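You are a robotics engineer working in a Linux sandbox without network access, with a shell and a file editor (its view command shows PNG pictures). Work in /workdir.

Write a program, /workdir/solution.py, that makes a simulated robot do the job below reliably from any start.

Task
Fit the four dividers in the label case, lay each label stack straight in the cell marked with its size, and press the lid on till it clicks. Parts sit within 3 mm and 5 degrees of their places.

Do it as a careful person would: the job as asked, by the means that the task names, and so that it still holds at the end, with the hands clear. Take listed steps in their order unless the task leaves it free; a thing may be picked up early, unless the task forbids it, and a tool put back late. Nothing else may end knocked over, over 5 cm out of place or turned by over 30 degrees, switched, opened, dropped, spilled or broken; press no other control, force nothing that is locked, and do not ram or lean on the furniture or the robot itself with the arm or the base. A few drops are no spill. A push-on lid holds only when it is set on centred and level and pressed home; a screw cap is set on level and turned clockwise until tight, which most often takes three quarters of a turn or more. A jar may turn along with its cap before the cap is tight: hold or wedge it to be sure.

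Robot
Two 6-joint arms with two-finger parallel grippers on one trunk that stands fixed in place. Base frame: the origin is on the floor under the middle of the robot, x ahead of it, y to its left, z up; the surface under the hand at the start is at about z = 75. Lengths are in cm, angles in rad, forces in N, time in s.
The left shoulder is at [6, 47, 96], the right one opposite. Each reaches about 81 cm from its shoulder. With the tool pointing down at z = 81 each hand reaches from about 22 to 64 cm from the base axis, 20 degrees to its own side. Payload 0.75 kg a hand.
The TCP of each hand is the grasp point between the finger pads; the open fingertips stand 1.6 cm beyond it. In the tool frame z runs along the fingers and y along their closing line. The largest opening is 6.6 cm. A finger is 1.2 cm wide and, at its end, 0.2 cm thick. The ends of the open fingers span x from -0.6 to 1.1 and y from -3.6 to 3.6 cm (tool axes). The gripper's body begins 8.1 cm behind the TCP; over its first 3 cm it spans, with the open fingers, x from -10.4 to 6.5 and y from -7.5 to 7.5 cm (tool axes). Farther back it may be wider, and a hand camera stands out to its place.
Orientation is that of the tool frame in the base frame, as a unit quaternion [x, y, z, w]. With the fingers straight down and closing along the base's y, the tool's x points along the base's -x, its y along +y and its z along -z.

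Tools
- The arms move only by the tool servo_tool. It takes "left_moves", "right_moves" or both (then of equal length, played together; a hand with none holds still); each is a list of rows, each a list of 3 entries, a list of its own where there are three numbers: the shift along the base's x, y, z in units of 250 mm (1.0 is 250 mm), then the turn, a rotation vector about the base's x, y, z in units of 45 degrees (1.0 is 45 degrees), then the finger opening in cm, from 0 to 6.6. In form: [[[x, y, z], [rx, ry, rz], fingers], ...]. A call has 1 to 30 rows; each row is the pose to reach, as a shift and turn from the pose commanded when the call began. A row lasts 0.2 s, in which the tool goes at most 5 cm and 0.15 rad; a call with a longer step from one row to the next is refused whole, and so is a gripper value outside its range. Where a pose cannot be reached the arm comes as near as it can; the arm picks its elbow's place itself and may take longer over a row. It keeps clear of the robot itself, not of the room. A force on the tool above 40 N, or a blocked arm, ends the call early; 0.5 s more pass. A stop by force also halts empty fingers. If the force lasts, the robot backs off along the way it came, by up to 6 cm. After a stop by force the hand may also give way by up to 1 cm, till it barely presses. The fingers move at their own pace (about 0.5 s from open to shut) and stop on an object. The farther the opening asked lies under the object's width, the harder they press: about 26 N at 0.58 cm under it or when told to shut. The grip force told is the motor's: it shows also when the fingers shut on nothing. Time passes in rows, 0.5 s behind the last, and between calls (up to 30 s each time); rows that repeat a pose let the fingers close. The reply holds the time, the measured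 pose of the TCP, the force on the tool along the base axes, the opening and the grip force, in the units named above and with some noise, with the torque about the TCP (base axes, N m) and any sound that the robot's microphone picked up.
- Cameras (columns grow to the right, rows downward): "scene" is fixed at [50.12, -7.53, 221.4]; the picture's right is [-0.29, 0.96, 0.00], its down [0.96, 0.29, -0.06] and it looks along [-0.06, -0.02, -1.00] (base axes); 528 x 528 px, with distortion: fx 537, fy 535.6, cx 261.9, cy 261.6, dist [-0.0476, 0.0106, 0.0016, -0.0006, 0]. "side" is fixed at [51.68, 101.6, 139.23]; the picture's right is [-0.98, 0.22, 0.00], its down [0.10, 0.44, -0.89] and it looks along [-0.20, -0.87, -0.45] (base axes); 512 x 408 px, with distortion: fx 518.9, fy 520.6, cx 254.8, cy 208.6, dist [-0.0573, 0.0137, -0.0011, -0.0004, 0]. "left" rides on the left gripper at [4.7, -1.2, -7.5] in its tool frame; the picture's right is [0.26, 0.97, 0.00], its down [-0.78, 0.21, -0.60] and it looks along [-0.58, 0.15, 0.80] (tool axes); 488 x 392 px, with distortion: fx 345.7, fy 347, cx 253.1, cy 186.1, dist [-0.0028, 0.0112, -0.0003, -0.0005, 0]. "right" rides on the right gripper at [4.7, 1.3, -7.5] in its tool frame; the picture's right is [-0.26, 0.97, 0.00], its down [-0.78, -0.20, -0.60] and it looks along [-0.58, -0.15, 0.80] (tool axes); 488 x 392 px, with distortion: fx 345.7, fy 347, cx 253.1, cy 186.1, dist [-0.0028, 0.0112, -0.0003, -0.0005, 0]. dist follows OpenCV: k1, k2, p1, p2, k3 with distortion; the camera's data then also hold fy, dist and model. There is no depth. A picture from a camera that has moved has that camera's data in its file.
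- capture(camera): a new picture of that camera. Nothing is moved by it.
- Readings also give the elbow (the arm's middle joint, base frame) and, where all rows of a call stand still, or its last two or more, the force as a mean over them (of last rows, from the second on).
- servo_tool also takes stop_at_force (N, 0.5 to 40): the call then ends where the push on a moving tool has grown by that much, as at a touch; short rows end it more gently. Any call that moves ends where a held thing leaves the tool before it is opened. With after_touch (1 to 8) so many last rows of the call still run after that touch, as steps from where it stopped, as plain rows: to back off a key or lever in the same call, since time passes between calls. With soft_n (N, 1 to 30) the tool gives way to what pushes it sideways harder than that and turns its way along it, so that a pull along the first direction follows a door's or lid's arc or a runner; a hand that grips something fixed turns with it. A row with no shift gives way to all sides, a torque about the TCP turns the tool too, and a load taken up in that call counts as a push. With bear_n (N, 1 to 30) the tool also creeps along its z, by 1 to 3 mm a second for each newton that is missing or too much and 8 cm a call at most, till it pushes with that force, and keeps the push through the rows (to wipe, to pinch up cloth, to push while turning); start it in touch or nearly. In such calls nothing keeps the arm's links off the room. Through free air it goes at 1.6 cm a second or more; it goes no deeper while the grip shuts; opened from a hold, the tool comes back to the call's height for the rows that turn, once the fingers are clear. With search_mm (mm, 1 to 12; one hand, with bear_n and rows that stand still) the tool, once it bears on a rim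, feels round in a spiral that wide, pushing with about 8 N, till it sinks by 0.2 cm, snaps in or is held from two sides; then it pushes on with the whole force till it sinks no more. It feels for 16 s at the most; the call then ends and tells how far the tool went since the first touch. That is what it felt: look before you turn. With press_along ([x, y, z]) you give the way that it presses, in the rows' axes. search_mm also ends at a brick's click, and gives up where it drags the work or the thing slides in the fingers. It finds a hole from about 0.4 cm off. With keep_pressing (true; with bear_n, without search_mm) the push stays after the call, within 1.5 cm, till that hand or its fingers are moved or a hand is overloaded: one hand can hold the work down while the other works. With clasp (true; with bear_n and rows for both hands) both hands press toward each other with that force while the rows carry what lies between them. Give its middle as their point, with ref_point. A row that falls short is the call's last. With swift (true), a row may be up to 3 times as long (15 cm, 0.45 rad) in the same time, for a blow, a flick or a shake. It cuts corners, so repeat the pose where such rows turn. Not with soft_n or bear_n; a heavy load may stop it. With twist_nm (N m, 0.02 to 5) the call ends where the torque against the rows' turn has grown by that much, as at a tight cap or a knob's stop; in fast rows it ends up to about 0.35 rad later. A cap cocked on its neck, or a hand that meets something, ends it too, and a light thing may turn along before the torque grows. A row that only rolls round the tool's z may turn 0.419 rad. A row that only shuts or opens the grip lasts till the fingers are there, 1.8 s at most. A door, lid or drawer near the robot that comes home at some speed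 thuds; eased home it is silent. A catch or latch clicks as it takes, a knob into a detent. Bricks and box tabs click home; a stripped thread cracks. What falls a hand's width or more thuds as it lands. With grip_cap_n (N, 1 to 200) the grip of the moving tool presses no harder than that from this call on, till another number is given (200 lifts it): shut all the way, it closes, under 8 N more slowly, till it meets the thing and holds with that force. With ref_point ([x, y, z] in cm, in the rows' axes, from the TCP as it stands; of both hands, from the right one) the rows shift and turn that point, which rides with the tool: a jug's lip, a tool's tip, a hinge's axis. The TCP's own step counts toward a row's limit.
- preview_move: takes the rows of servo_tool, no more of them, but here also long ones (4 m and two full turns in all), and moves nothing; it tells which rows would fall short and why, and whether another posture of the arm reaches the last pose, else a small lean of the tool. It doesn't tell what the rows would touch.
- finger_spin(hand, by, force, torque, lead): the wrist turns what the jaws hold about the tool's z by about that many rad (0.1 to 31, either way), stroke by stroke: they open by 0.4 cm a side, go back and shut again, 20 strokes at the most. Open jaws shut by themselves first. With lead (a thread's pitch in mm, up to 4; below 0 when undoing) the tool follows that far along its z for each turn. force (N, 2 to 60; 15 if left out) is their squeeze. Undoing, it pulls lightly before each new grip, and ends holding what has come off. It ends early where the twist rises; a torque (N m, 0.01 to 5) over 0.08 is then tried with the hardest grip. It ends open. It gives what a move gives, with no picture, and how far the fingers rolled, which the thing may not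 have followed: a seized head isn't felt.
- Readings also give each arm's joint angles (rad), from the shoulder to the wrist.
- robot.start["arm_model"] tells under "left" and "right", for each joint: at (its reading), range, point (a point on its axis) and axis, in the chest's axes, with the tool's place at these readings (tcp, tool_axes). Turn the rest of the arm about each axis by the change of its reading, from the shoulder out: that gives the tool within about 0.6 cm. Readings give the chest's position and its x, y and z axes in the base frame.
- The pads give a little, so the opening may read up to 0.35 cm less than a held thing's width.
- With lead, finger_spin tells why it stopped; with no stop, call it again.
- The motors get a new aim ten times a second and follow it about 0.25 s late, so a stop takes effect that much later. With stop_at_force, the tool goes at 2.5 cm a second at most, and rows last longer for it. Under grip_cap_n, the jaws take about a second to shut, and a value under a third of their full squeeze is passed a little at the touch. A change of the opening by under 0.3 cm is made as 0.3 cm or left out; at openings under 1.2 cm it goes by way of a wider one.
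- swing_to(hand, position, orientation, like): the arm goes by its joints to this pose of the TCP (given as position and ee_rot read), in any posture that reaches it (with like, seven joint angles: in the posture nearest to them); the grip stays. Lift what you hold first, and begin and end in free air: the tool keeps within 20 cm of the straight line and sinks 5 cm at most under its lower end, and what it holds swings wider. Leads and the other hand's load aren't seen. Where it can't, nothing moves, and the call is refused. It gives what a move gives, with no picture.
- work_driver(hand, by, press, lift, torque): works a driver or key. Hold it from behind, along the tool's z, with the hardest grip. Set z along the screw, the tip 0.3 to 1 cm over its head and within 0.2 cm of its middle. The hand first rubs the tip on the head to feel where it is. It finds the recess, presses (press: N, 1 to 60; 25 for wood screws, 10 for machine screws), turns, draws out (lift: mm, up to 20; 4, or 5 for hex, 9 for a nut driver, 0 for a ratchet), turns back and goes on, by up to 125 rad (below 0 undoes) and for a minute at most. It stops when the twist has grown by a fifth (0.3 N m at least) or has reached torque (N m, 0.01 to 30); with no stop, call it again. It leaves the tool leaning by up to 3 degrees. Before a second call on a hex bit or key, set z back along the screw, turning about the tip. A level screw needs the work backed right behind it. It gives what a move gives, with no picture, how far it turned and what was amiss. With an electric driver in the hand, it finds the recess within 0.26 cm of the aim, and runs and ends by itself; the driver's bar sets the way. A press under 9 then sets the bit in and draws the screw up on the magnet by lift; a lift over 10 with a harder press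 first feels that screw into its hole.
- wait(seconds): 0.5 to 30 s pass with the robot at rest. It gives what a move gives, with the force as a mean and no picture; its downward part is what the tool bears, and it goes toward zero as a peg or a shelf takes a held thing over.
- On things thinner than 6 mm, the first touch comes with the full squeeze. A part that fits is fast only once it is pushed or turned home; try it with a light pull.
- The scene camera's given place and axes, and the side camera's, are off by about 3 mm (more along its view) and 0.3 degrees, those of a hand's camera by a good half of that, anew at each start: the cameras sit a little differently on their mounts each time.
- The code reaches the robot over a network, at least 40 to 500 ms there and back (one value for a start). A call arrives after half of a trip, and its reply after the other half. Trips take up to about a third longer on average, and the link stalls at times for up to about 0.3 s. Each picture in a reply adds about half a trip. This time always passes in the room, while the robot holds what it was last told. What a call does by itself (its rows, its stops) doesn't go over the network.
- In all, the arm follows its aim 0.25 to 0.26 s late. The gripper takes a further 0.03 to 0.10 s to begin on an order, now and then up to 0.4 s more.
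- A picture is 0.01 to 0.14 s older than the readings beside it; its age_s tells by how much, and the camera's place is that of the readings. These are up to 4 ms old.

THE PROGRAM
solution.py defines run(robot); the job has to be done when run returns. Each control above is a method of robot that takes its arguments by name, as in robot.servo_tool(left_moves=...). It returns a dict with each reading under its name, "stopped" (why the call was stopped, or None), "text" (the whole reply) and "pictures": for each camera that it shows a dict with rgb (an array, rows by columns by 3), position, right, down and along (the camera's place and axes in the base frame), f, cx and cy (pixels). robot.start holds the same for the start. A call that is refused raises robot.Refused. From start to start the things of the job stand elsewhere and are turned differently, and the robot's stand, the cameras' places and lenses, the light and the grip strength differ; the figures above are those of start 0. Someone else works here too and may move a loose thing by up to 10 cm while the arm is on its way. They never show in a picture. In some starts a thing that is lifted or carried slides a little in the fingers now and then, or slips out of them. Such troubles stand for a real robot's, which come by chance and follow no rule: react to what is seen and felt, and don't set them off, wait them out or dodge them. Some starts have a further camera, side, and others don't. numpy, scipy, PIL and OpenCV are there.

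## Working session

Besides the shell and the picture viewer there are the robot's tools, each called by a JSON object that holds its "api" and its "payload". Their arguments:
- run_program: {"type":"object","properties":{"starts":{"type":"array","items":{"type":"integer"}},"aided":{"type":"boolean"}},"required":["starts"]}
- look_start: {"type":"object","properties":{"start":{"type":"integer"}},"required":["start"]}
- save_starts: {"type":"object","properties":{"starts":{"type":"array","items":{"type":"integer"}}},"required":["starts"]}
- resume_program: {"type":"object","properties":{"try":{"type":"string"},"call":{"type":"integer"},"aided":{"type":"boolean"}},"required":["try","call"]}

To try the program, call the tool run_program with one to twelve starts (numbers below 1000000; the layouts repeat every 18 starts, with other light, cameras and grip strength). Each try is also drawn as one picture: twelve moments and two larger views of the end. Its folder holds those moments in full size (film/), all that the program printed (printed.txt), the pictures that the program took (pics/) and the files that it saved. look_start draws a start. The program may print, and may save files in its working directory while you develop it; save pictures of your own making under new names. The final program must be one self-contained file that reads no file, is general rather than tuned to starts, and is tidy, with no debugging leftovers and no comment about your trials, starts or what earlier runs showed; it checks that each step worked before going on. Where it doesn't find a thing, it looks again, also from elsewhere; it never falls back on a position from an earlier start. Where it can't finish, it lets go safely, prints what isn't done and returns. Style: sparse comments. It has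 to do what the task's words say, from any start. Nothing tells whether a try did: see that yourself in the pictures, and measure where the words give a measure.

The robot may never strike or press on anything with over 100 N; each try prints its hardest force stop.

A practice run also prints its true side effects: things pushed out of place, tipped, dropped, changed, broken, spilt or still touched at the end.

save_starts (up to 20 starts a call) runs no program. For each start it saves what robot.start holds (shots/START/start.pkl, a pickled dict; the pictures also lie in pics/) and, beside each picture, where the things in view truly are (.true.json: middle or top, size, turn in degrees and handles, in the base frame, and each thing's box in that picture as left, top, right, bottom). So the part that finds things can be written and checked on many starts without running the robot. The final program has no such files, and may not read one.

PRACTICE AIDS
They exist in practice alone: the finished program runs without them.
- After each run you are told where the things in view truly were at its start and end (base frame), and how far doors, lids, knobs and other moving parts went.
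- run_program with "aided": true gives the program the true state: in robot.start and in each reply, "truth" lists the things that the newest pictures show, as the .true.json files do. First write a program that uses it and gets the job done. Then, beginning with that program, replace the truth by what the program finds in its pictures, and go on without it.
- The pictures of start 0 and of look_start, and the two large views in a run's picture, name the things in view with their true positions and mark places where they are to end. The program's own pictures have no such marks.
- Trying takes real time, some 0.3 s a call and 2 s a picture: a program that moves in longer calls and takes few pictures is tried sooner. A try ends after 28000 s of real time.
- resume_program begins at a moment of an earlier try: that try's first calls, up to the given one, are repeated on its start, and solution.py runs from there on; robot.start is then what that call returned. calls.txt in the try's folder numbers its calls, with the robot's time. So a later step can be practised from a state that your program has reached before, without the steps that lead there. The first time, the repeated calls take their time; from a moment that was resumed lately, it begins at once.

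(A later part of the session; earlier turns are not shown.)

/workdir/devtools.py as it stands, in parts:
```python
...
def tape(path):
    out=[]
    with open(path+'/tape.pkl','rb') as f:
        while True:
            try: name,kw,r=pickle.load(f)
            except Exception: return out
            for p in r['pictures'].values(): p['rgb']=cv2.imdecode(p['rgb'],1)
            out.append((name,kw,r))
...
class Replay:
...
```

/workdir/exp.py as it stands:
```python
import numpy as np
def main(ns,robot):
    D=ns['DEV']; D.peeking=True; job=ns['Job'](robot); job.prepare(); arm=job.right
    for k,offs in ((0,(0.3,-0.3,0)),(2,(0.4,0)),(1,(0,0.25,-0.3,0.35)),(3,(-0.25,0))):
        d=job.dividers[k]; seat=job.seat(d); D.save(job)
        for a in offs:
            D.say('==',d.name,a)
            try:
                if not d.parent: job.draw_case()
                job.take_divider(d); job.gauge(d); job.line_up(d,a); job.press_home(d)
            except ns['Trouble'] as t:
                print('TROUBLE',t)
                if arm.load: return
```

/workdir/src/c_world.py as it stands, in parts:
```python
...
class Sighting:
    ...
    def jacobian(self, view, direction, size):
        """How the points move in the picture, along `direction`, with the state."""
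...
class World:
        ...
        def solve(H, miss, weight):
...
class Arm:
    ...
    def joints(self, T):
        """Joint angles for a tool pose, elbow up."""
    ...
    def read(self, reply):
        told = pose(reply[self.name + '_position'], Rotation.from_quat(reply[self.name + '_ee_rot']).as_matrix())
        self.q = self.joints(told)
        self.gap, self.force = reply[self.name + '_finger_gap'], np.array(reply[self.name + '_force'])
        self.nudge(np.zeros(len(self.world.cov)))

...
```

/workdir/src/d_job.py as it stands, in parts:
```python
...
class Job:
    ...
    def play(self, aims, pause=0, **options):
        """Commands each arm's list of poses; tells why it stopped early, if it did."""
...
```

```bash
cd /workdir; grep -v "^  t[0-9]\|  fit\|slide\|held\|  rest\|pick\|gauged" runs/014_start0/log.txt | sed -n '13,400p' | cut -c1-120
```

```text
c2 == case 0
c8 == long divider 0.3
  pushed [-0.19  0.25  2.76  0.02 -2.45  0.44] true [-0.14  0.25  2.4 ] 0 2
  case went -0.16
    trim [0.06] -0.44 0.0 -0.11
    trim [-0.02] -0.26 0.0 -0.11
  level [-0.06  0.27  2.22 -0.02 -0.12  0.59] true [-0.04  0.35  2.2 ] 0 0
    trim [0.04] -0.59 0.0 0.08
    trim [0.] -0.32 0.0 0.03
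  entry [-0.06  0.32  2.27  0.42 -0.04  0.32] true [-0.04  0.35  2.2 ] 0 1
  dropped [ 0.  0. -0. -0.  0. -0.] true [-0.04  0.05  0.  ] 0 0
    trim [-0.18] -0.27 0.0 -0.1
    trim [-0.13] 0.16 0.0 -0.06
    trim [0.15] -0.28 0.0 -0.1
    trim [-0.08] 0.01 0.0 0.02
  pressed False [0.24 0.07 0.05] [-4.2 -3.1  7.5]
placed [ 0.  0. -0. -0.  0. -0.] true [-0.05 -0.05  0.  ] 0 0
c48 == long divider -0.3
  pushed [-0.03 -0.19  2.68  0.21 -2.57  0.67] true [ 0.   -0.15  2.3 ] 1 3
  case went -0.13
  pushed [-0.06 -0.31  2.67  0.38 -2.53  0.26] true [ 0.   -0.35  2.3 ] 0 3
  case went -0.17
    trim [0.02] -0.27 0.0 -0.02
    trim [0.01] -0.03 0.0 -0.05
  level [ 0.01 -0.62  2.48 -0.43 -0.38 -0.12] true [ 0.   -0.65  2.3 ] 0 1
    trim [0.3] 0.12 0.0 -0.18
    trim [-0.07] 0.06 0.0 -0.2
    trim [-0.09] -0.1 0.0 -0.2
    trim [0.07] 0.04 0.0 -0.08
  entry [-0.14 -0.28  2.39  0.38 -0.37 -0.01] true [-0.1  -0.35  2.3 ] 0 1
  dropped [ 0.  0.  0.  0.  0. -0.] true [-0.1  -0.05  2.  ] 0 14
    trim [0.12] -0.04 0.0 -0.21
    trim [0.04] 0.18 0.0 -0.2
    trim [-0.07] -0.07 0.0 -0.17
    trim [0.03] -0.18 0.0 -0.2
  pressed True [-0.29 -0.27 -0.66] [1.  0.7 1.1]
    trim [-0.18] 0.15 0.0 0.66
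  rocked [-0.24 -0.32 -0.93] [-1.2 -0.2  1.3]
  rocked [ 0.  0.  0.  0.  0. -0.] true [ 0.   -0.05  0.2 ] 0 1
    trim [-0.36] -0.01 0.0 0.93
  rocked [ 0.09 -0.39 -1.05] [-2.6 -0.9  1.4]
  rocked [ 0.  0.  0.  0.  0. -0.] true [ 0.   -0.05  0.  ] 0 1
    trim [0.09] -0.11 0.0 1.05
  rocked [ 0.07 -0.38 -1.07] [-1.4 -0.6  0.2]
  rocked [ 0.  0.  0.  0.  0. -0.] true [0.   0.05 0.  ] 0 1
  dropped [ 0.  0.  0.  0.  0. -0.] true [0.   0.05 0.  ] 0 0
    trim [0.1] 0.21 0.0 0.11
    trim [0.03] -0.09 0.0 -0.13
  pressed False [-0.07  0.06  0.06] [-3.4 -1.7 10.4]
placed [ 0.  0.  0.  0.  0. -0.] true [ 0.   -0.05  0.  ] 0 0
c109 == long divider 0
  pushed [ 0.07 -0.02  2.88 -0.12 -2.45  0.72] true [-0.16  0.05  2.5 ] 1 2
  case went -0.47
    trim [0.03] -0.72 0.0 -0.23
    trim [-0.08] 0.28 0.0 -0.23
  level [-0.17 -0.03  2.26 -0.43 -0.05  0.34] true [-0.15 -0.05  1.9 ] 1 2
    trim [0.02] -0.33 0.0 0.04
    trim [-0.05] 0.1 0.0 0.1
    trim [-0.1] 0.08 0.0 0.1
    trim [0.01] -0.17 0.0 0.1
  entry [-0.28 -0.02  2.19 -0.41  0.11  0.17] true [-0.25 -0.05  1.7 ] 0 3
  dropped [ 0.  0.  0.  0.  0. -0.] true [-0.45 -0.06  0.  ] 0 9
    trim [0.01] -0.17 0.0 0.11
  pressed True [ 0.19 -0.08  0.43] [-1.7 -1.2 10. ]
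    trim [0.31] -0.18 0.0 -0.43
  rocked [ 0.16 -0.09  0.42] [-0.1 -1.5  6.7]
  rocked [ 0.  0.  0.  0.  0. -0.] true [-0.45 -0.16  0.  ] 1 9
    trim [0.04] 0.06 0.0 -0.42
  rocked [ 0.16 -0.09  0.42] [-0.1 -1.5  6.7]
  rocked [ 0.  0.  0.  0.  0. -0.] true [-0.45 -0.16  0.  ] 1 9
    trim [0.16] 0.06 0.0 -0.42
  rocked [ 0.05 -0.12  0.43] [-0.3 -0.5  6.2]
  rocked [ 0.  0.  0.  0.  0. -0.] true [-0.35 -0.06  0.  ] 0 9
  dropped [ 0.  0.  0.  0.  0. -0.] true [-0.25 -0.05  0.  ] 1 9
    trim [0.02] 0.16 0.0 0.11
  pressed True [ 0.16 -0.01  0.47] [-1.  -0.8 13.2]
    trim [0.36] 0.19 0.0 -0.47
  rocked [-0.02 -0.08  0.47] [1.4 0.9 9.6]
  rocked [ 0.  0.  0.  0.  0. -0.] true [-0.26  0.05  0.  ] 0 9
    trim [-0.22] 0.17 0.0 -0.47
  rocked [-0.02 -0.08  0.46] [ 2.7  0.9 12. ]
  rocked [ 0.  0.  0.  0.  0. -0.] true [-0.26  0.05  0.  ] 0 9
    trim [-0.02] 0.17 0.0 -0.46
  rocked [-0.02 -0.08  0.46] [ 2.7  0.9 12. ]
  rocked [ 0.  0.  0.  0.  0. -0.] true [-0.26  0.05  0.  ] 0 9
  dropped [ 0.  0.  0.  0.  0. -0.] true [-0.25 -0.05  0.  ] 0 8
    trim [0.03] 0.23 0.0 0.12
    trim [-0.12] -0.13 0.0 0.18
    trim [-0.15] -0.05 0.0 0.21
    trim [-0.03] -0.33 0.0 0.21
  pressed True [ 0.08 -0.08  0.38] [-5.3 -4.  10.2]
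    trim [0.38] -0.17 0.0 -0.38
  rocked [ 0.08 -0.07  0.38] [-1.5 -1.9  7.4]
  rocked [ 0.  0.  0.  0.  0. -0.] true [-0.25 -0.05  0.  ] 0 8
    trim [-0.22] -0.0 0.0 -0.37
  rocked [0.14 0.02 0.35] [-2.  -2.9 11.4]
  rocked [ 0.  0.  0.  0.  0. -0.] true [-0.25 -0.05  0.  ] 0 8
    trim [0.14] 0.02 0.0 -0.35
  rocked [0.14 0.03 0.37] [ 0.2 -0.6  6.3]
  rocked [ 0.  0.  0.  0.  0. -0.] true [-0.25 -0.05  0.  ] 0 8
  dropped [ 0.  0.  0.  0.  0. -0.] true [-0.25 -0.05  0.  ] 0 8
    trim [0.22] 0.03 0.0 0.06
    trim [0.01] -0.2 0.0 0.1
  pressed True [0.09 0.12 0.49] [-0.2 -1.8 11.9]
    trim [0.29] -0.01 0.0 -0.49
  rocked [0.04 0.07 0.5 ] [4.2 1.5 9.8]
  rocked [ 0.  0.  0.  0.  0. -0.] true [-0.15 -0.05  0.  ] 1 8
    trim [-0.16] -0.12 0.0 -0.5
  rocked [0.06 0.08 0.49] [ 2.5  1.7 14.2]
  rocked [ 0.  0.  0.  0.  0. -0.] true [-0.15 -0.05  0.  ] 1 8
    trim [0.06] 0.05 0.0 -0.49
  rocked [0.06 0.09 0.49] [ 4.5  2.3 10.4]
  rocked [ 0.  0.  0.  0.  0. -0.] true [-0.15 -0.05  0.  ] 1 8
placed [ 0.  0.  0.  0.  0. -0.] true [-0.15 -0.05  0.  ] 0 8
TROUBLE it does not sit in its slots
c193 == long divider 0.4
  pushed [-0.04  0.48  2.62 -0.09 -2.36  0.56] true [-0.13  0.44  2.3 ] 1 2
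  case went -0.24
    trim [0.09] -0.56 0.0 0.03
    trim [0.01] 0.08 0.0 0.06
  level [-0.06  0.56  2.22  0.07 -0.01  0.25] true [-0.03  0.55  2.2 ] 0 0
    trim [0.16] -0.25 0.0 0.08
    trim [-0.08] 0.09 0.0 0.14
    trim [-0.02] 0.05 0.0 0.13
  entry [ 0.01  0.38  2.17 -0.14 -0.02 -0.05] true [0.08 0.35 2.1 ] 0 0
  dropped [ 0.  0.  0.  0. -0. -0.] true [-0.02  0.15  2.1 ] 0 14
    trim [0.37] 0.06 0.0 -0.2
    trim [-0.08] 0.05 0.0 -0.24
    trim [-0.02] -0.0 0.0 -0.27
  pressed True [-0.27 -0.14 -0.64] [1.3 0.6 1.5]
    trim [-0.38] -0.02 0.0 0.64
  rocked [-0.23 -0.2  -0.87] [-1.7 -0.8  1.4]
  rocked [ 0.  0.  0.  0. -0. -0.] true [0.09 0.05 0.3 ] 0 0
    trim [-0.1] -0.17 0.0 0.87
  rocked [-0.07 -0.16 -0.98] [1.1 1.2 0.2]
  rocked [ 0.  0.  0.  0. -0. -0.] true [0.09 0.05 0.2 ] 0 1
    trim [-0.06] 0.09 0.0 0.98
  rocked [-0.05 -0.27 -1.02] [-1.5 -1.6  0.3]
  rocked [ 0.  0.  0.  0. -0. -0.] true [-0.01  0.05  0.1 ] 0 1
  dropped [ 0.  0.  0.  0. -0. -0.] true [-0.01  0.05  0.  ] 0 0
    trim [-0.01] 0.0 0.0 -0.1
  pressed False [0.14 0.02 0.04] [-1.2 -0.8 11.1]
placed [ 0.  0.  0.  0. -0. -0.] true [-0.01  0.05  0.  ] 0 0
c242 == long divider 0
  pushed [-0.1  -0.03  2.51 -0.25 -2.26  0.23] true [-0.11  0.04  2.2 ] 0 2
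  case went -0.14
  pushed [-0.05  0.05  2.48 -0.09 -2.29  0.73] true [-0.07  0.14  2.1 ] 1 2
  case went -0.23
    trim [0.06] -0.72 0.0 0.17
    trim [0.01] -0.05 0.0 0.11
  level [-0.04 -0.08  2.16 -0.16 -0.07  0.47] true [-0.06 -0.06  2.1 ] 1 0
    trim [-0.06] -0.47 0.0 0.14
    trim [0.03] 0.35 0.0 0.12
    trim [0.05] -0.21 0.0 0.08
    trim [0.03] 0.03 0.0 0.07
  entry [ 0.    0.02  2.23 -0.15  0.19 -0.03] true [0.03 0.05 2.2 ] 0 1
  dropped [ 0. -0.  0. -0.  0.  0.] true [0.03 0.05 0.  ] 0 0
    trim [-0.04] -0.09 0.0 -0.02
    trim [0.03] 0.42 0.0 -0.02
    trim [-0.01] -0.14 0.0 -0.07
  pressed False [-0.04  0.03  0.04] [-0.3 -2.3 12.3]
placed [ 0. -0.  0. -0.  0.  0.] true [0.03 0.05 0.  ] 0 0
c280 == short divider 0
  pushed [-0.43 -0.16  2.51 -0.32 -2.64 -0.88] true [-0.1  -0.15  2.1 ] -1 3
  case went 0.11
  pushed [-0.3  -0.13  2.55 -0.43 -2.6  -0.65] true [-0.05 -0.05  2.1 ] -2 3
  case went 0.02
  pushed [-0.32 -0.13  2.59 -0.19 -2.66 -0.48] true [-0.05 -0.05  2.1 ] -1 3
  case went 0.02
    trim [0.11] 0.48 0.0 0.05
    trim [0.] -0.37 0.0 0.06
  level [ 1.03 -0.16  2.17 -0.36 -0.38 -0.88] true [-0.05 -0.05  2.1 ] -1 1
    trim [0.12] 0.88 0.0 0.14
    trim [0.03] 0.08 0.0 0.16
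  entry [ 1.01 -0.05  2.14 -0.36 -0.03 -0.08] true [-0.05  0.05  2.1 ] 0 0
  dropped [ 0.  0. -0.  0. -0.  0.] true [-0.05  0.05  0.  ] 0 0
    trim [0.08] 0.09 0.0 0.07
    trim [-0.09] -0.07 0.0 0.08
    trim [-0.09] -0.07 0.0 0.08
    trim [0.07] -0.13 0.0 0.07
  pressed False [ 0.17 -0.06  0.07] [3.9 3.7 1.5]
placed [ 0.  0. -0.  0. -0.  0.] true [-0.15  0.05  0.  ] 0 0
c325 == short divider 0.25
  pushed [-0.55  0.03  2.56 -0.24 -2.45 -0.67] true [-0.1   0.05  2.2 ] -1 3
  case went 0.11
  pushed [ 0.53  0.04  2.6  -0.3  -2.47 -1.25] true [-0.04  0.15  2.2 ] -2 3
  case went -0.9
    trim [0.17] 1.26 0.0 0.07
    trim [-0.05] -0.52 0.0 0.09
  level [-0.07  0.09  2.3  -0.01  0.05 -0.95] true [-0.04  0.15  2.3 ] -1 0
    trim [0.15] 0.95 0.0 0.0
    trim [-0.12] -0.33 0.0 0.1
    trim [-0.01] 0.06 0.0 0.07
  entry [ 0.06  0.25  2.23 -0.26  0.06 -0.06] true [0.06 0.35 2.2 ] 0 0
  dropped [ 0.  0.  0. -0. -0. -0.] true [0.05 0.05 2.  ] 0 18
    trim [-0.26] 0.06 0.0 0.12
    trim [-0.04] 0.03 0.0 0.18
  pressed True [-0.28 -0.27 -0.68] [ 0.4 -0.3  0.9]
    trim [0.38] 0.16 0.0 0.68
  rocked [-0.35 -0.22 -1.03] [-2.4 -2.   1.6]
  rocked [ 0.  0.  0. -0. -0. -0.] true [-0.05  0.05  0.5 ] 0 1
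    trim [0.09] 0.12 0.0 1.03
  rocked [-0.33 -0.19 -1.04] [-1.9 -2.7  1.5]
  rocked [ 0.  0.  0. -0. -0. -0.] true [0.05 0.05 0.5 ] 0 1
    trim [0.18] 0.22 0.0 1.04
  rocked [-0.33  0.1  -1.04] [0.8 0.  2.2]
  rocked [ 0.  0.  0. -0. -0. -0.] true [ 0.05 -0.05  0.4 ] 0 1
  dropped [ 0.  0.  0. -0. -0. -0.] true [-0.05 -0.05  0.  ] 0 0
    trim [-0.12] 0.17 0.0 0.08
    trim [-0.1] -0.04 0.0 -0.17
    trim [-0.14] -0.03 0.0 -0.25
    trim [0.17] 0.08 0.0 -0.28
  pressed False [-0.08 -0.13  0.02] [0.  0.7 9.9]
placed [ 0.  0.  0. -0. -0. -0.] true [0.05 0.05 0.  ] 0 0
c378 == short divider -0.3
  pushed [-0.64 -0.49  2.71  0.17 -2.64 -0.98] true [-0.11 -0.54  2.3 ] -1 3
  case went 0.12
  pushed [ 0.54 -0.44  2.79  0.06 -2.8  -1.08] true [-0.11 -0.44  2.4 ] -1 3
  case went -0.99
    trim [0.12] 1.08 0.0 -0.11
    trim [-0.06] -0.43 0.0 -0.11
  level [ 0.01 -0.37  2.27 -0.01  0.16 -1.2 ] true [ 0.04 -0.35  2.3 ] -1 0
    trim [0.05] 1.2 0.0 0.03
    trim [-0.1] -0.29 0.0 0.02
    trim [0.06] 0.21 0.0 0.02
    trim [-0.19] 0.0 0.0 -0.03
  entry [ 0.21 -0.39  2.31 -0.66 -0.05  0.09] true [ 0.04 -0.45  2.3 ] 0 1
  dropped [-0.  0.  0.  0. -0. -0.] true [ 0.02 -0.75  2.1 ] 0 18
    trim [0.37] 0.02 0.0 0.16
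    trim [0.16] 0.15 0.0 0.17
    trim [-0.23] -0.34 0.0 0.15
    trim [0.14] 0.13 0.0 0.15
  pressed True [-0.28 -0.24 -0.59] [0.7 0.2 2.4]
    trim [0.35] 0.29 0.0 0.59
  rocked [-0.34 -0.03 -0.64] [-0.4 -0.9  2. ]
  rocked [-0.  0.  0.  0. -0. -0.] true [-0.04 -0.04  0.8 ] 0 1
    trim [-0.11] 0.11 0.0 0.64
  rocked [-0.46 -0.19 -0.84] [-0.9 -1.5  1.3]
  rocked [-0.  0.  0.  0. -0. -0.] true [-0.04 -0.04  0.5 ] 0 1
    trim [0.17] -0.28 0.0 0.84
  rocked [-0.46  0.03 -0.87] [0.5 1.  0.7]
  rocked [-0.  0.  0.  0. -0. -0.] true [-0.04 -0.04  0.5 ] 0 1
  dropped [-0.  0.  0.  0. -0. -0.] true [-0.04 -0.04  0.  ] 0 0
    trim [-0.12] 0.08 0.0 0.12
    trim [-0.] 0.15 0.0 -0.06
  pressed False [ 0.06 -0.22  0.02] [-0.5  0.4  7.8]
placed [-0.  0.  0.  0. -0. -0.] true [-0.04 -0.04  0.  ] 0 0
c433 == short divider 0.35
  pushed [-0.63  0.23  2.65 -0.12 -2.25 -0.69] true [-0.03  0.26  2.3 ] -1 3
  case went 0.12
  pushed [ 0.55  0.2   2.71 -0.14 -3.1  -0.99] true [-0.08  0.16  2.2 ] -1 4
  case went -0.95
    trim [0.12] 0.99 0.0 -0.02
    trim [0.05] 0.26 0.0 -0.04
  level [-0.07  0.3   2.3   0.01 -0.26 -0.53] true [-0.07  0.26  2.2 ] 0 1
    trim [0.05] 0.53 0.0 -0.0
    trim [-0.08] -0.2 0.0 0.01
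    trim [0.08] 0.21 0.0 -0.02
    trim [-0.03] -0.27 0.0 -0.06
  entry [ 0.02  0.44  2.36  0.16 -0.14  0.06] true [0.04 0.46 2.3 ] 0 1
  dropped [ 0.  0.  0. -0. -0.  0.] true [0.06 0.65 2.1 ] 0 15
    trim [-0.4] 0.37 0.0 -0.1
    trim [0.02] -0.22 0.0 -0.08
  pressed True [-0.24 -0.24 -0.65] [0.3 0.4 1.3]
    trim [0.34] -0.17 0.0 0.65
  rocked [-0.24 -0.25 -0.74] [-1.1 -0.7  1.4]
  rocked [ 0.  0.  0. -0. -0.  0.] true [ 0.01 -0.04  0.4 ] 0 1
    trim [0.11] 0.15 0.0 0.74
  rocked [-0.27 -0.23 -0.82] [ 0.  -2.1  2.1]
  rocked [ 0.  0.  0. -0. -0.  0.] true [ 0.01 -0.04  0.3 ] 0 1
    trim [0.21] 0.21 0.0 0.82
  rocked [-0.22  0.12 -0.82] [1.2 0.3 0.8]
  rocked [ 0.  0.  0. -0. -0.  0.] true [0.02 0.06 0.3 ] 0 2
  dropped [ 0.  0.  0. -0. -0.  0.] true [ 0.01 -0.04  0.  ] 0 0
    trim [-0.09] 0.09 0.0 -0.06
    trim [-0.05] -0.21 0.0 -0.15
    trim [-0.03] -0.08 0.0 -0.29
  pressed False [0.08 0.07 0.04] [1.5 2.4 6.2]
placed [ 0.  0.  0. -0. -0.  0.] true [ 0.01 -0.04  0.  ] 0 0
c488 == short divider -0.25
  pushed [-0.39 -0.36  2.83  0.03 -2.9   0.16] true [-0.14 -0.35  2.5 ] 0 3
  case went -0.03
  pushed [-0.07 -0.32  2.9  -0.03 -2.91  0.84] true [-0.08 -0.35  2.5 ] 1 3
  case went -0.37
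    trim [-0.07] -0.84 0.0 -0.25
    trim [0.01] -0.37 0.0 -0.27
  level [-0.11 -0.29  2.61 -0.02 -0.15  0.38] true [-0.07 -0.25  2.6 ] 0 0
    trim [-0.04] -0.38 0.0 -0.31
    trim [-0.] 0.1 0.0 -0.3
  entry [-0.07 -0.25  2.6   0.15 -0.04 -0.1 ] true [-0.07 -0.25  2.6 ] 0 0
  dropped [ 0.  0.  0.  0. -0.  0.] true [0.04 0.04 0.  ] 0 0
    trim [0.05] -0.39 0.0 -0.23
    trim [0.02] 0.27 0.0 -0.19
    trim [-0.02] -0.2 0.0 -0.18
    trim [-0.01] -0.2 0.0 -0.18
  pressed False [ 0.07 -0.15  0.02] [ 2.6  2.3 13.3]
placed [ 0.  0.  0.  0. -0.  0.] true [0.04 0.04 0.  ] 0 0
c529 == short divider 0
  pushed [-0.07  0.01  2.69 -0.03 -2.94  0.72] true [-0.11 -0.05  2.3 ] 1 3
  case went -0.25
    trim [-0.] -0.72 0.0 -0.03
    trim [0.06] -0.15 0.0 -0.05
  level [-0.07 -0.13  2.31 -0.26  0.11  0.65] true [-0.01 -0.05  2.3 ] 1 0
    trim [0.13] -0.65 0.0 -0.01
    trim [0.03] 0.21 0.0 0.08
    trim [-0.15] 0.28 0.0 0.1
    trim [0.1] -0.39 0.0 0.11
  entry [ 0.11  0.15  2.21  0.67 -0.01 -0.26] true [0.1  0.14 2.2 ] 0 1
  dropped [ 0. -0.  0. -0.  0. -0.] true [-0.    0.05  0.8 ] 0 6
    trim [-0.14] 0.24 0.0 0.08
    trim [0.04] -0.23 0.0 0.09
    trim [0.05] 0.34 0.0 0.09
    trim [0.03] 0.12 0.0 0.09
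  pressed True [ 0.07 -0.06  0.11] [2.8 2.1 7.1]
    trim [0.19] -0.11 0.0 -0.11
  rocked [ 0.07 -0.07  0.01] [3.2 0.4 6.3]
  rocked [ 0. -0.  0. -0.  0. -0.] true [ 0.09 -0.06  0.5 ] 0 4
    trim [-0.04] -0.15 0.0 -0.01
  rocked [-0.01 -0.1  -0.07] [0.5 0.2 5.5]
  rocked [ 0. -0.  0. -0.  0. -0.] true [0.1  0.04 0.4 ] 0 4
    trim [0.1] -0.15 0.0 0.07
  rocked [-0.06 -0.13 -0.13] [ 0.9 -0.6  5.7]
  rocked [ 0. -0.  0. -0.  0. -0.] true [-0.    0.05  0.3 ] 0 4
  dropped [ 0. -0.  0. -0.  0. -0.] true [-0.01 -0.05  0.3 ] 0 4
    trim [0.18] 0.03 0.0 -0.2
    trim [-0.35] -0.54 0.0 -0.48
    trim [-0.01] 0.52 0.0 -0.5
    trim [0.06] -0.11 0.0 -0.52
  pressed False [-0.15  0.1  -0.41] [-0.2  0.2  4.2]
placed [ 0. -0.  0. -0.  0. -0.] true [-0.01 -0.05  0.  ] 0 0
TROUBLE it does not sit in its slots
```

```bash
cd /workdir; export OMP_NUM_THREADS=1; cat > t25.py <<'EOF'
import devtools, numpy as np, pickle, io, contextlib, sys
rob=devtools.Replay(sys.argv[1]); ns=devtools.load(rob,'/tmp/fits',draw=False)
Job=ns['Job']; rec=[]; play=Job.play; sw=ns['Arm'].swivel; flag=[0]
def swivel(s,way):
    flag[0]=(s.slack.copy(), np.linalg.solve(s.jacobian[[0,1,5],3:],way[[0,1,5]])); return sw(s,way)
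ns['Arm'].swivel=swivel
def p(self,aims,pause=0,**o):
    arm=self.right; q0=arm.q.copy(); a0=arm.joints(arm.aim); f=flag[0]; flag[0]=0
    r=play(self,aims,pause,**o)
    if arm in aims: rec.append((rob.n,f,q0,arm.q.copy(),a0,arm.joints(arm.aim),arm.load is not None,[arm.joints(a) for a in aims[arm]]))
    return r
Job.play=p
e={}; exec(open('exp.py').read(),e)
with contextlib.redirect_stdout(io.StringIO()):
    try: e['main'](ns,rob)
    except devtools.End as x: print(x,file=sys.stderr)
pickle.dump(rec,open('t25.pkl','wb'))
EOF
time python t25.py runs/014_start0; python -c "
import pickle,numpy as np
np.set_printoptions(precision=1,suppress=True,linewidth=200)
rec=pickle.load(open('t25.pkl','rb'))
k=0
for n,f,q0,q1,a0,a1,load,_ in rec:
    if f and k<70: k+=1; print(n,'slack',f[0][3:],'want',f[1]*1e3,'cmd',(a1-a0)[3:]*1e3,'got',(q1-q0)[3:]*1e3,'big',(q1-q0)[:3]*1e3)
"
```

```text
31 slack [ 1. -1. -1.] want [1.4 2.9 8.2] cmd [ 1.4  8.9 12.2] got [ 5.2  5.2 -0.2] big [-2.3 -0.5  1.3]
32 slack [1. 1. 1.] want [-0.5 -0.9  4.8] cmd [-1.4 -3.7  4.8] got [-3.1 -3.7 15.7] big [ 0.3 -1.4  1.9]
35 slack [-1.  1.  1.] want [ 1.   1.8 10.7] cmd [ 3.   1.8 10.7] got [ 0.6 10.1  7. ] big [-0.3  1.9 -5.9]
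39 slack [0. 1. 1.] want [-4.6 -8.2  4.9] cmd [ -6.6 -14.2   4.9] got [-11.9  -0.1  14.8] big [ 1.2  0.3 -0.5]
40 slack [-1. -1.  1.] want [-3.3 -5.8 -2.8] cmd [-3.3 -5.8 -6.8] got [  1.3 -16.  -13.2] big [-0.3 -0.2  0.6]
41 slack [-1. -1. -1.] want [3.9 6.9 4.9] cmd [ 7.9 12.9  8.9] got [ 0.1 13.3  8.5] big [-0.3  2.3 -1.3]
42 slack [1. 1. 1.] want [-2.  -3.6 -0.2] cmd [-6.  -9.6 -0.5] got [ 0.9 -8.3  5. ] big [-0.7  0.9 -1.6]
74 slack [-1. -1.  1.] want [0.5 1.1 4.9] cmd [1.6 4.3 4.9] got [-0.4 -1.   3.9] big [-0.3 -1.8  2.4]
78 slack [-1. -1.  1.] want [ 7.7 13.5 -2.5] cmd [11.7 19.5 -6.5] got [ 6.2 20.1  0.8] big [-0.2 -0.2 -1. ]
79 slack [ 1.  1. -1.] want [-1.8 -3.2 -1. ] cmd [-5.5 -9.2 -1. ] got [ 0.3 -0.1 -3.1] big [-0.  -0.5  1. ]
80 slack [-0.8 -1.  -1. ] want [-2.4 -4.1  1.9] cmd [-2.7 -4.1  5.8] got [  1.5 -16.6  -4.1] big [-1.8 -1.1  7.5]
81 slack [-1.  -1.   0.9] want [ 1.7  3.  -0.8] cmd [ 5.2  9.  -2.4] got [0.3 5.2 0.6] big [-0.   0.2 -1.1]
86 slack [-1. -1.  1.] want [3.1 5.4 0.6] cmd [ 7.1 11.4  0.6] got [-1.8  2.4  6.2] big [ 0.7 -0.7  1.3]
87 slack [1. 1. 1.] want [ 1.   1.8 -3.3] cmd [ 1.   1.8 -7.3] got [-0.9  1.1 -1.8] big [ 2.  -0.1  1. ]
88 slack [ 1.  1. -1.] want [-1.9 -3.2  1.4] cmd [-5.6 -9.2  4.1] got [-1.7 -7.1 -2.7] big [ 0.2 -1.4  1.9]
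89 slack [-0.9 -1.   0.4] want [0.8 1.3 3.2] cmd [2.3 5.2 4.5] got [-1.8  9.4  4. ] big [ 0.2  0.3 -1.9]
93 slack [ 1. -1. -1.] want [-4.7 -7.9 -2.2] cmd [-8.7 -7.9 -2.2] got [-1.  -4.9 -4.1] big [-0.7  5.2 -0.3]
95 slack [-1. -1. -1.] want [ -9.7 -16.5   1.1] cmd [ -9.7 -16.5   3.4] got [-13.7 -16.7   1.4] big [0.3 1.3 1.2]
97 slack [-1.  -1.   0.1] want [2.4 3.9 1.7] cmd [6.4 9.9 3.4] got [3.6 3.8 0.5] big [-0.9  1.7 -2.4]
103 slack [1. 1. 1.] want [ 2.7  4.5 -4. ] cmd [ 2.7  4.5 -8. ] got [ 2.7 16.9 -3. ] big [-0.5 -0.5 -8.4]
131 slack [ 1. -1. -1.] want [ 0.7  1.3 13.2] cmd [ 0.7  5.2 17.2] got [-1.4  1.8 19.4] big [-0.1 -2.5  4.2]
132 slack [1.  0.3 1. ] want [-1.9 -3.7 -5.2] cmd [-5.6 -7.6 -9.2] got [ 1.2 -9.  -8. ] big [-3.1  0.6 -0.8]
136 slack [ 0.2 -1.   1. ] want [0.6 1.  6. ] cmd [1.8 4.1 6. ] got [6.4 0.7 2.3] big [-2.4 -0.6  3.7]
137 slack [0.8 0.  1. ] want [-1.2 -2.1 -1.7] cmd [-3.6 -5.2 -5.2] got [-5.5  5.6  4.8] big [ 0.8  0.3 -1.4]
138 slack [-0.4 -1.  -0.7] want [-2.7 -4.7 -1.3] cmd [-3.8 -4.7 -1.8] got [-3.8 -7.7 -3.5] big [ 1.1 -0.4  0.9]
145 slack [ 1.  1. -1.] want [ 8.1 14.1  2.7] cmd [ 8.1 14.1  6.7] got [ 9.2  9.2 -1.1] big [-3.1  2.9 -4.8]
148 slack [1. 1. 1.] want [ 4.1  7.2 -1.3] cmd [ 4.1  7.2 -4. ] got [1.3 6.9 5.8] big [-0.2 -0.  -0.6]
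156 slack [-1. -1.  1.] want [ 9.3 16.2 -4.1] cmd [13.3 22.2 -8.1] got [ 8.3 11.6 -3.9] big [-2.2  0.2 -0.4]
158 slack [ 1.  1. -1.] want [ -5.8 -10.2  -2.8] cmd [ -9.8 -16.2  -2.8] got [ 0.  -0.2 -0.1] big [0.  0.2 0. ]
164 slack [-1. -1. -1.] want [ 0.7  1.2 -4.3] cmd [ 2.   4.7 -4.3] got [-3.2  7.  -2.8] big [0.3 0.  1. ]
165 slack [-0.3  0.2 -1. ] want [-3.1 -5.5  2.5] cmd [-4.5 -9.   6.5] got [-3.5 -0.1  4.1] big [ 0.8 -0.   0.9]
166 slack [-1. -1.  1.] want [-3.9 -6.8  1.2] cmd [-3.9 -6.8  1.2] got [ 0.9 -5.1 -7. ] big [-0.1  1.  -1.4]
167 slack [-1. -1.  1.] want [-0.8 -1.4  6. ] cmd [-0.8 -1.4  6. ] got [ 0.  -1.2  4.1] big [ 0.1 -0.2  0.8]
171 slack [-1.  1.  1.] want [10.  17.2  2.3] cmd [14.  17.2  2.3] got [ 5.8 12.4  0.9] big [-2.3  4.7 -8.9]
173 slack [1. 1. 1.] want [ -5.8 -10.1   0.4] cmd [ -9.8 -16.1   0.4] got [ 5.4 -5.6 -4.3] big [-0.4  1.   0. ]
175 slack [-1. -1.  1.] want [ 3.7  6.6 -0.5] cmd [ 7.7 12.6 -1.5] got [-4.1  1.9  5.4] big [ 1.3  0.3 -1.6]
180 slack [1.  1.  0.5] want [ 5.8 10.2 -0.8] cmd [ 5.8 10.2 -2.5] got [ 0.2 10.5 -1.1] big [0.5 0.2 0.3]
184 slack [-1. -1. -1.] want [ 7.7 13.3 -0.4] cmd [11.7 19.3 -0.4] got [ 4.3  3.9 -4.9] big [-1.6 -0.4  0.4]
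186 slack [ 1.  1. -1.] want [-4.1 -7.2  2.4] cmd [ -8.1 -13.2   6.4] got [ 1.1 -3.3  1.4] big [-0.3 -0.5  1.8]
188 slack [-1. -1.  1.] want [ 1.6  2.8 -1. ] cmd [ 4.8  8.8 -3. ] got [-0.4 -0.   1.9] big [ 0.3  0.1 -0.3]
214 slack [-1.  1.  1.] want [2.8 3.7 9.3] cmd [6.8 3.7 9.3] got [-1.  -3.1 14.3] big [ 2.7 -0.2  1.5]
217 slack [ 1. -1. -1.] want [4.9 7.1 3.4] cmd [ 4.9 13.1  7.4] got [ 7.3 -0.7  1. ] big [-0.6 -3.4  9.3]
218 slack [1. 1. 1.] want [-2.4 -3.6 -1.2] cmd [-6.4 -9.6 -3.6] got [-4.8 -2.5  2.5] big [ 1.1  0.  -0.9]
222 slack [-1.  -1.  -0.2] want [11.7 16.8 -3.7] cmd [15.7 22.8 -5.3] got [12.1 21.  -1.3] big [ 0.7 -0.6 -0.7]
223 slack [ 1.  1. -1.] want [-2.3 -3.4 -0.4] cmd [-6.3 -9.4 -0.4] got [-4.5 -2.6  1.7] big [ 0.6 -1.2  0.7]
227 slack [-1. -1. -1.] want [-12.4 -17.3   3.8] cmd [-12.4 -17.3   7.8] got [-4.9 -2.8 -0.2] big [ 0.1  5.  -1.2]
229 slack [-1. -1.  1.] want [-3.3 -4.6  4. ] cmd [-3.3 -4.6  4. ] got [ -4.9 -17.    5.1] big [1.6 0.7 3.8]
231 slack [-1. -1.  1.] want [-2.1 -2.9 -0.9] cmd [-2.1 -2.9 -2.8] got [-9.  -1.2  6.4] big [ 0.4 -0.5  1.5]
264 slack [-1.  1.  1.] want [ 2.2  2.6 12.3] cmd [ 6.2  2.6 12.3] got [-0.  12.3 15. ] big [ 0.5  2.3 -7.3]
267 slack [ 1. -1. -1.] want [-2.2 -2.8  9.1] cmd [-6.2 -2.8 13.1] got [-3.8 -1.8 15.2] big [-1.3 -1.   0.8]
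268 slack [-1. -1.  1.] want [ 1.1  1.4 -6.6] cmd [  3.2   5.4 -10.6] got [  5.9  -2.1 -15.6] big [-1.5 -1.2  1.6]
269 slack [ 0.1  0.4 -1. ] want [1.7 2.2 3.3] cmd [3.5 4.1 7.3] got [ 2.6 -0.2  2.5] big [-0.1 -0.3  0.5]
273 slack [1. 1. 1.] want [-1.4 -1.8  2. ] cmd [-4.1 -7.1  2. ] got [-6.1 -2.2 12.3] big [ 0.  -0.5  0.4]
274 slack [-0.4 -0.8  1. ] want [ 1.1  1.5 -7.9] cmd [  3.4   5.8 -11.9] got [  5.7  -2.7 -14. ] big [ 0.1 -1.8  2.5]
308 slack [ 1. -1. -1.] want [ 3.6 -5.  -9.4] cmd [ 3.6 -5.  -9.4] got [  2.3 -10.7 -13.5] big [ 0.4 -2.1  5. ]
309 slack [ 1. -1. -1.] want [ 0.1 -0.2  6.7] cmd [ 0.1 -0.2 10.7] got [ 2.3  0.3 10.4] big [-0.4 -1.   1.5]
312 slack [ 1.  1. -1.] want [  4.1  -5.1 -17. ] cmd [  4.1 -11.1 -17. ] got [ 10.1   2.6 -22.1] big [-1.5  2.3 -5.3]
316 slack [ 1. -1. -1.] want [ 2.9 -3.5 -2.4] cmd [ 2.9 -3.5 -2.4] got [-0.1 -7.1 -0.6] big [ 0.6  1.6 -1.9]
317 slack [ 1. -1. -1.] want [-3.1  3.8  2. ] cmd [-7.1  9.8  5.9] got [ 0.3  0.7 -0.9] big [-0.6  0.8 -1.6]
318 slack [-1.  1.  1.] want [-3.2  3.9  2. ] cmd [-3.2  3.9  2. ] got [-6.2  2.9  0.4] big [-0.9 -0.6  1.2]
319 slack [-1.  1.  1.] want [ 2.3 -2.8  1.9] cmd [ 6.3 -8.8  1.9] got [ 6.5 -0.2  3. ] big [-1.1 -0.4 -2.7]
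346 slack [-1. -1.  1.] want [  5.4  -7.3 -24. ] cmd [  9.4  -7.3 -28. ] got [  5.1 -14.7 -30.1] big [ 1.1 -2.5  5.7]
347 slack [ 1. -1. -1.] want [-1.5  2.   9.8] cmd [-4.5  8.  13.8] got [ 0.4  6.  11. ] big [-0.2 -1.2  2.1]
350 slack [ 1.  1. -1.] want [  5.3  -6.4 -18.6] cmd [  5.3 -12.4 -18.6] got [ 10.5   0.2 -29.1] big [ -0.2   6.9 -10.7]
351 slack [ 1. -1. -1.] want [-4.3  5.   7.1] cmd [-8.3 11.  11.1] got [-9.3  4.  11.4] big [ 0.3  0.5 -1.1]
355 slack [-1.  1.  1.] want [-9.2 11.   1.2] cmd [-9.2 11.   1.2] got [-7.4  5.9  1.9] big [-0.   0.   2.3]
359 slack [ 1. -1. -1.] want [ 13.7 -16.2  -6.9] cmd [ 13.7 -16.2  -6.9] got [11.1 -4.7 -7.6] big [-1.6  7.  -1.5]
361 slack [ 1. -1. -1.] want [ 3.3 -3.9 -3.3] cmd [ 3.3 -3.9 -3.3] got [ 4.   0.4 -1.5] big [-0.9  1.  -2. ]
363 slack [ 1. -1. -1.] want [ 6.7 -7.7 -6.1] cmd [ 6.7 -7.7 -6.1] got [ 11.6 -19.  -12. ] big [-0.7 -2.1  4.4]
369 slack [-1.  1.  1.] want [-4.1  4.9 -2. ] cmd [-4.1  4.9 -6. ] got [-9.4  0.4  2.6] big [ 1.3 -4.7  1.3]
real	0m21.365s
user	0m20.570s
sys	0m1.591s
```

```bash
cd /workdir; export OMP_NUM_THREADS=1; python -c "
import pickle,numpy as np,devtools
np.set_printoptions(precision=1,suppress=True,linewidth=200)
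rec=pickle.load(open('t25.pkl','rb')); t=devtools.tape('runs/014_start0')
J=lambda n: np.delete(np.array(t[n][2]['right_joint angles']),2)
print(t[41][2]['right_joint angles'],t[41][2]['right_ee_rot'],t[41][2]['right_position'], t[41][1])
for n,f,q0,q1,a0,a1,load,rows in rec:
    if 30<=n<=43 or 99<=n<=104 or 262<=n<=275: print(n,'SW' if f else '  ',len(rows),'cmd',(a1-a0)*1e3,'ik',(q1-q0)*1e3,'read',(J(n)-J(n-1))*1e3, 'lag',(a1-q1)*1e3)
"
```

```text
[0.581, 0.782, 0.0, 1.285, 0.298, 0.935, 1.983] [0.697, 0.703, 0.102, -0.1] [49.27, -12.92, 79.65] {'right_moves': [[[np.float64(-0.011454345653362737), np.float64(0.0003870179996071954), np.float64(0.00011680606991660624)], [np.float64(0.0006413995107270796), np.float64(0.02246766965541602), np.float64(-0.011545469075977019)], 1.3], [[np.float64(-0.011454345653362737), np.float64(0.0003870179996071954), np.float64(0.00011680606991660624)], [np.float64(0.0006413995107270796), np.float64(0.02246766965541602), np.float64(-0.011545469075977019)], 1.3]]}Traceback (most recent call last):
  File "<string>", line 8, in <module>
    if 30<=n<=43 or 99<=n<=104 or 262<=n<=275: print(n,'SW' if f else '  ',len(rows),'cmd',(a1-a0)*1e3,'ik',(q1-q0)*1e3,'read',(J(n)-J(n-1))*1e3, 'lag',(a1-q1)*1e3)
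                                                                                                                                     ~^^^^^
  File "<string>", line 5, in <lambda>
    J=lambda n: np.delete(np.array(t[n][2]['right_joint angles']),2)
                                   ~~~~~~~^^^^^^^^^^^^^^^^^^^^^^
KeyError: 'right_joint angles'
```

```bash
cd /workdir; export OMP_NUM_THREADS=1; python -c "
import pickle,numpy as np,devtools
np.set_printoptions(precision=1,suppress=True,linewidth=200)
rec=pickle.load(open('t25.pkl','rb')); t=devtools.tape('runs/014_start0')
def J(n):
    while 'right_joint angles' not in t[n][2]: n-=1
    return np.delete(np.array(t[n][2]['right_joint angles']),2)
for n,f,q0,q1,a0,a1,load,rows in rec:
    if 30<=n<=43 or 99<=n<=104 or 262<=n<=275: print(n,'SW' if f else '  ',len(rows),'cmd',(a1-a0)*1e3,'ik',(q1-q0)*1e3,'read',(J(n)-J(n-1))*1e3)
"
```

```text
31 SW 1 cmd [ 0.   0.   0.   1.4  8.9 12.2] ik [-2.3 -0.5  1.3  5.2  5.2 -0.2] read [-2. -2.  4.  5.  2. -2.]
32 SW 1 cmd [ 0.   0.   0.  -1.4 -3.7  4.8] ik [ 0.3 -1.4  1.9 -3.1 -3.7 15.7] read [ 0.  0.  0. -4. -2. 16.]
33    4 cmd [ 18.9  43.4 -36.3 -56.6  20.   36.7] ik [ 14.6  17.2 -23.7 -51.8  14.1  30.6] read [ 16.  17. -24. -52.  14.  29.]
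35 SW 1 cmd [ 0.   0.   0.   3.   1.8 10.7] ik [-0.3  1.9 -5.9  0.6 10.1  7. ] read [ 0.  2. -6. -2. 10.  9.]
37    1 cmd [0. 0. 0. 0. 0. 0.] ik [ 0.9  0.  -0.5 -2.1 -6.8  1.2] read [ 0.  0.  0.  0. -5.  0.]
39 SW 1 cmd [ -0.    0.    0.   -6.6 -14.2   4.9] ik [  1.2   0.3  -0.5 -11.9  -0.1  14.8] read [ 0.  0.  0. -9. -4. 14.]
40 SW 1 cmd [ 0.   0.   0.  -3.3 -5.8 -6.8] ik [ -0.3  -0.2   0.6   1.3 -16.  -13.2] read [  0.   0.  -1.   0. -12. -14.]
41 SW 1 cmd [ 0.   0.   0.   7.9 12.9  8.9] ik [-0.3  2.3 -1.3  0.1 13.3  8.5] read [ 0.  2.  0.  0. 12. 11.]
42 SW 1 cmd [ 0.   0.   0.  -6.  -9.6 -0.5] ik [-0.7  0.9 -1.6  0.9 -8.3  5. ] read [  0.   0.   0.   0. -10.   5.]
43    1 cmd [0. 0. 0. 0. 0. 0.] ik [ 0.1 -0.1  0.6  0.1 -0.5 -0.1] read [ 0.  0.  0.  0.  0. -2.]
99    1 cmd [-0.8  2.9  3.5 -3.2  0.   2.1] ik [-1.2 -0.5  2.7  1.6  6.6  1.3] read [-1.  2.  0.  2.  9.  2.]
100    1 cmd [0. 0. 0. 0. 0. 0.] ik [-0.4  2.1 -1.3  0.5 -7.  -1.6] read [ 0.  2. -2.  0. -7.  0.]
102    5 cmd [  5.5 -52.9 -24.4  13.3  34.4   2. ] ik [  3.5 -24.3 -13.1   5.8  28.5   8. ] read [  3. -25. -14.   5.  29.   7.]
103 SW 1 cmd [ 0.   0.  -0.   2.7  4.5 -8. ] ik [-0.5 -0.5 -8.4  2.7 16.9 -3. ] read [ 0.  0. -8.  1. 16. -4.]
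104    1 cmd [0. 0. 0. 0. 0. 0.] ik [ 1.  -0.4 -1.8 -1.1  0.5 -8.1] read [ 0.  0.  0.  4.  0. -9.]
262    2 cmd [ 4.5  3.7 -6.6 -0.3  0.4  9.6] ik [ 4.1  5.8 -9.8 -3.1  0.7  5.1] read [  3.   7. -10.  -2.   2.   4.]
264 SW 1 cmd [ 0.   0.   0.   6.2  2.6 12.3] ik [ 0.5  2.3 -7.3 -0.  12.3 15. ] read [ 2.  0. -5.  0. 11. 15.]
265    3 cmd [-19.6 -32.5  48.7  52.5 -58.1 -65.3] ik [-10.3  -8.9  42.1  53.1 -57.4 -57.9] read [-11.  -7.  40.  53. -56. -57.]
267 SW 1 cmd [ 0.   0.   0.  -6.2 -2.8 13.1] ik [-1.3 -1.   0.8 -3.8 -1.8 15.2] read [-1. -2.  3. -2. -5. 12.]
268 SW 1 cmd [  0.    0.    0.    3.2   5.4 -10.6] ik [ -1.5  -1.2   1.6   5.9  -2.1 -15.6] read [ -2.  -1.   0.   5.   0. -16.]
269 SW 1 cmd [0.  0.  0.  3.5 4.1 7.3] ik [-0.1 -0.3  0.5  2.6 -0.2  2.5] read [0. 0. 0. 4. 0. 4.]
271    1 cmd [0. 0. 0. 0. 0. 0.] ik [-0.1  0.2 -1.1  0.5  5.6 -1.1] read [0. 0. 0. 0. 5. 0.]
273 SW 1 cmd [ 0.   0.   0.  -4.1 -7.1  2. ] ik [ 0.  -0.5  0.4 -6.1 -2.2 12.3] read [ 0.  0.  0. -7. -2. 12.]
274 SW 1 cmd [  0.    0.    0.    3.4   5.8 -11.9] ik [  0.1  -1.8   2.5   5.7  -2.7 -14. ] read [  0.  -2.   0.   7.   0. -16.]
275    1 cmd [0. 0. 0. 0. 0. 0.] ik [-0.3 -0.5  0.7 -2.6 -0.4 -0.1] read [ 0.  0.  2. -4.  0.  2.]
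```

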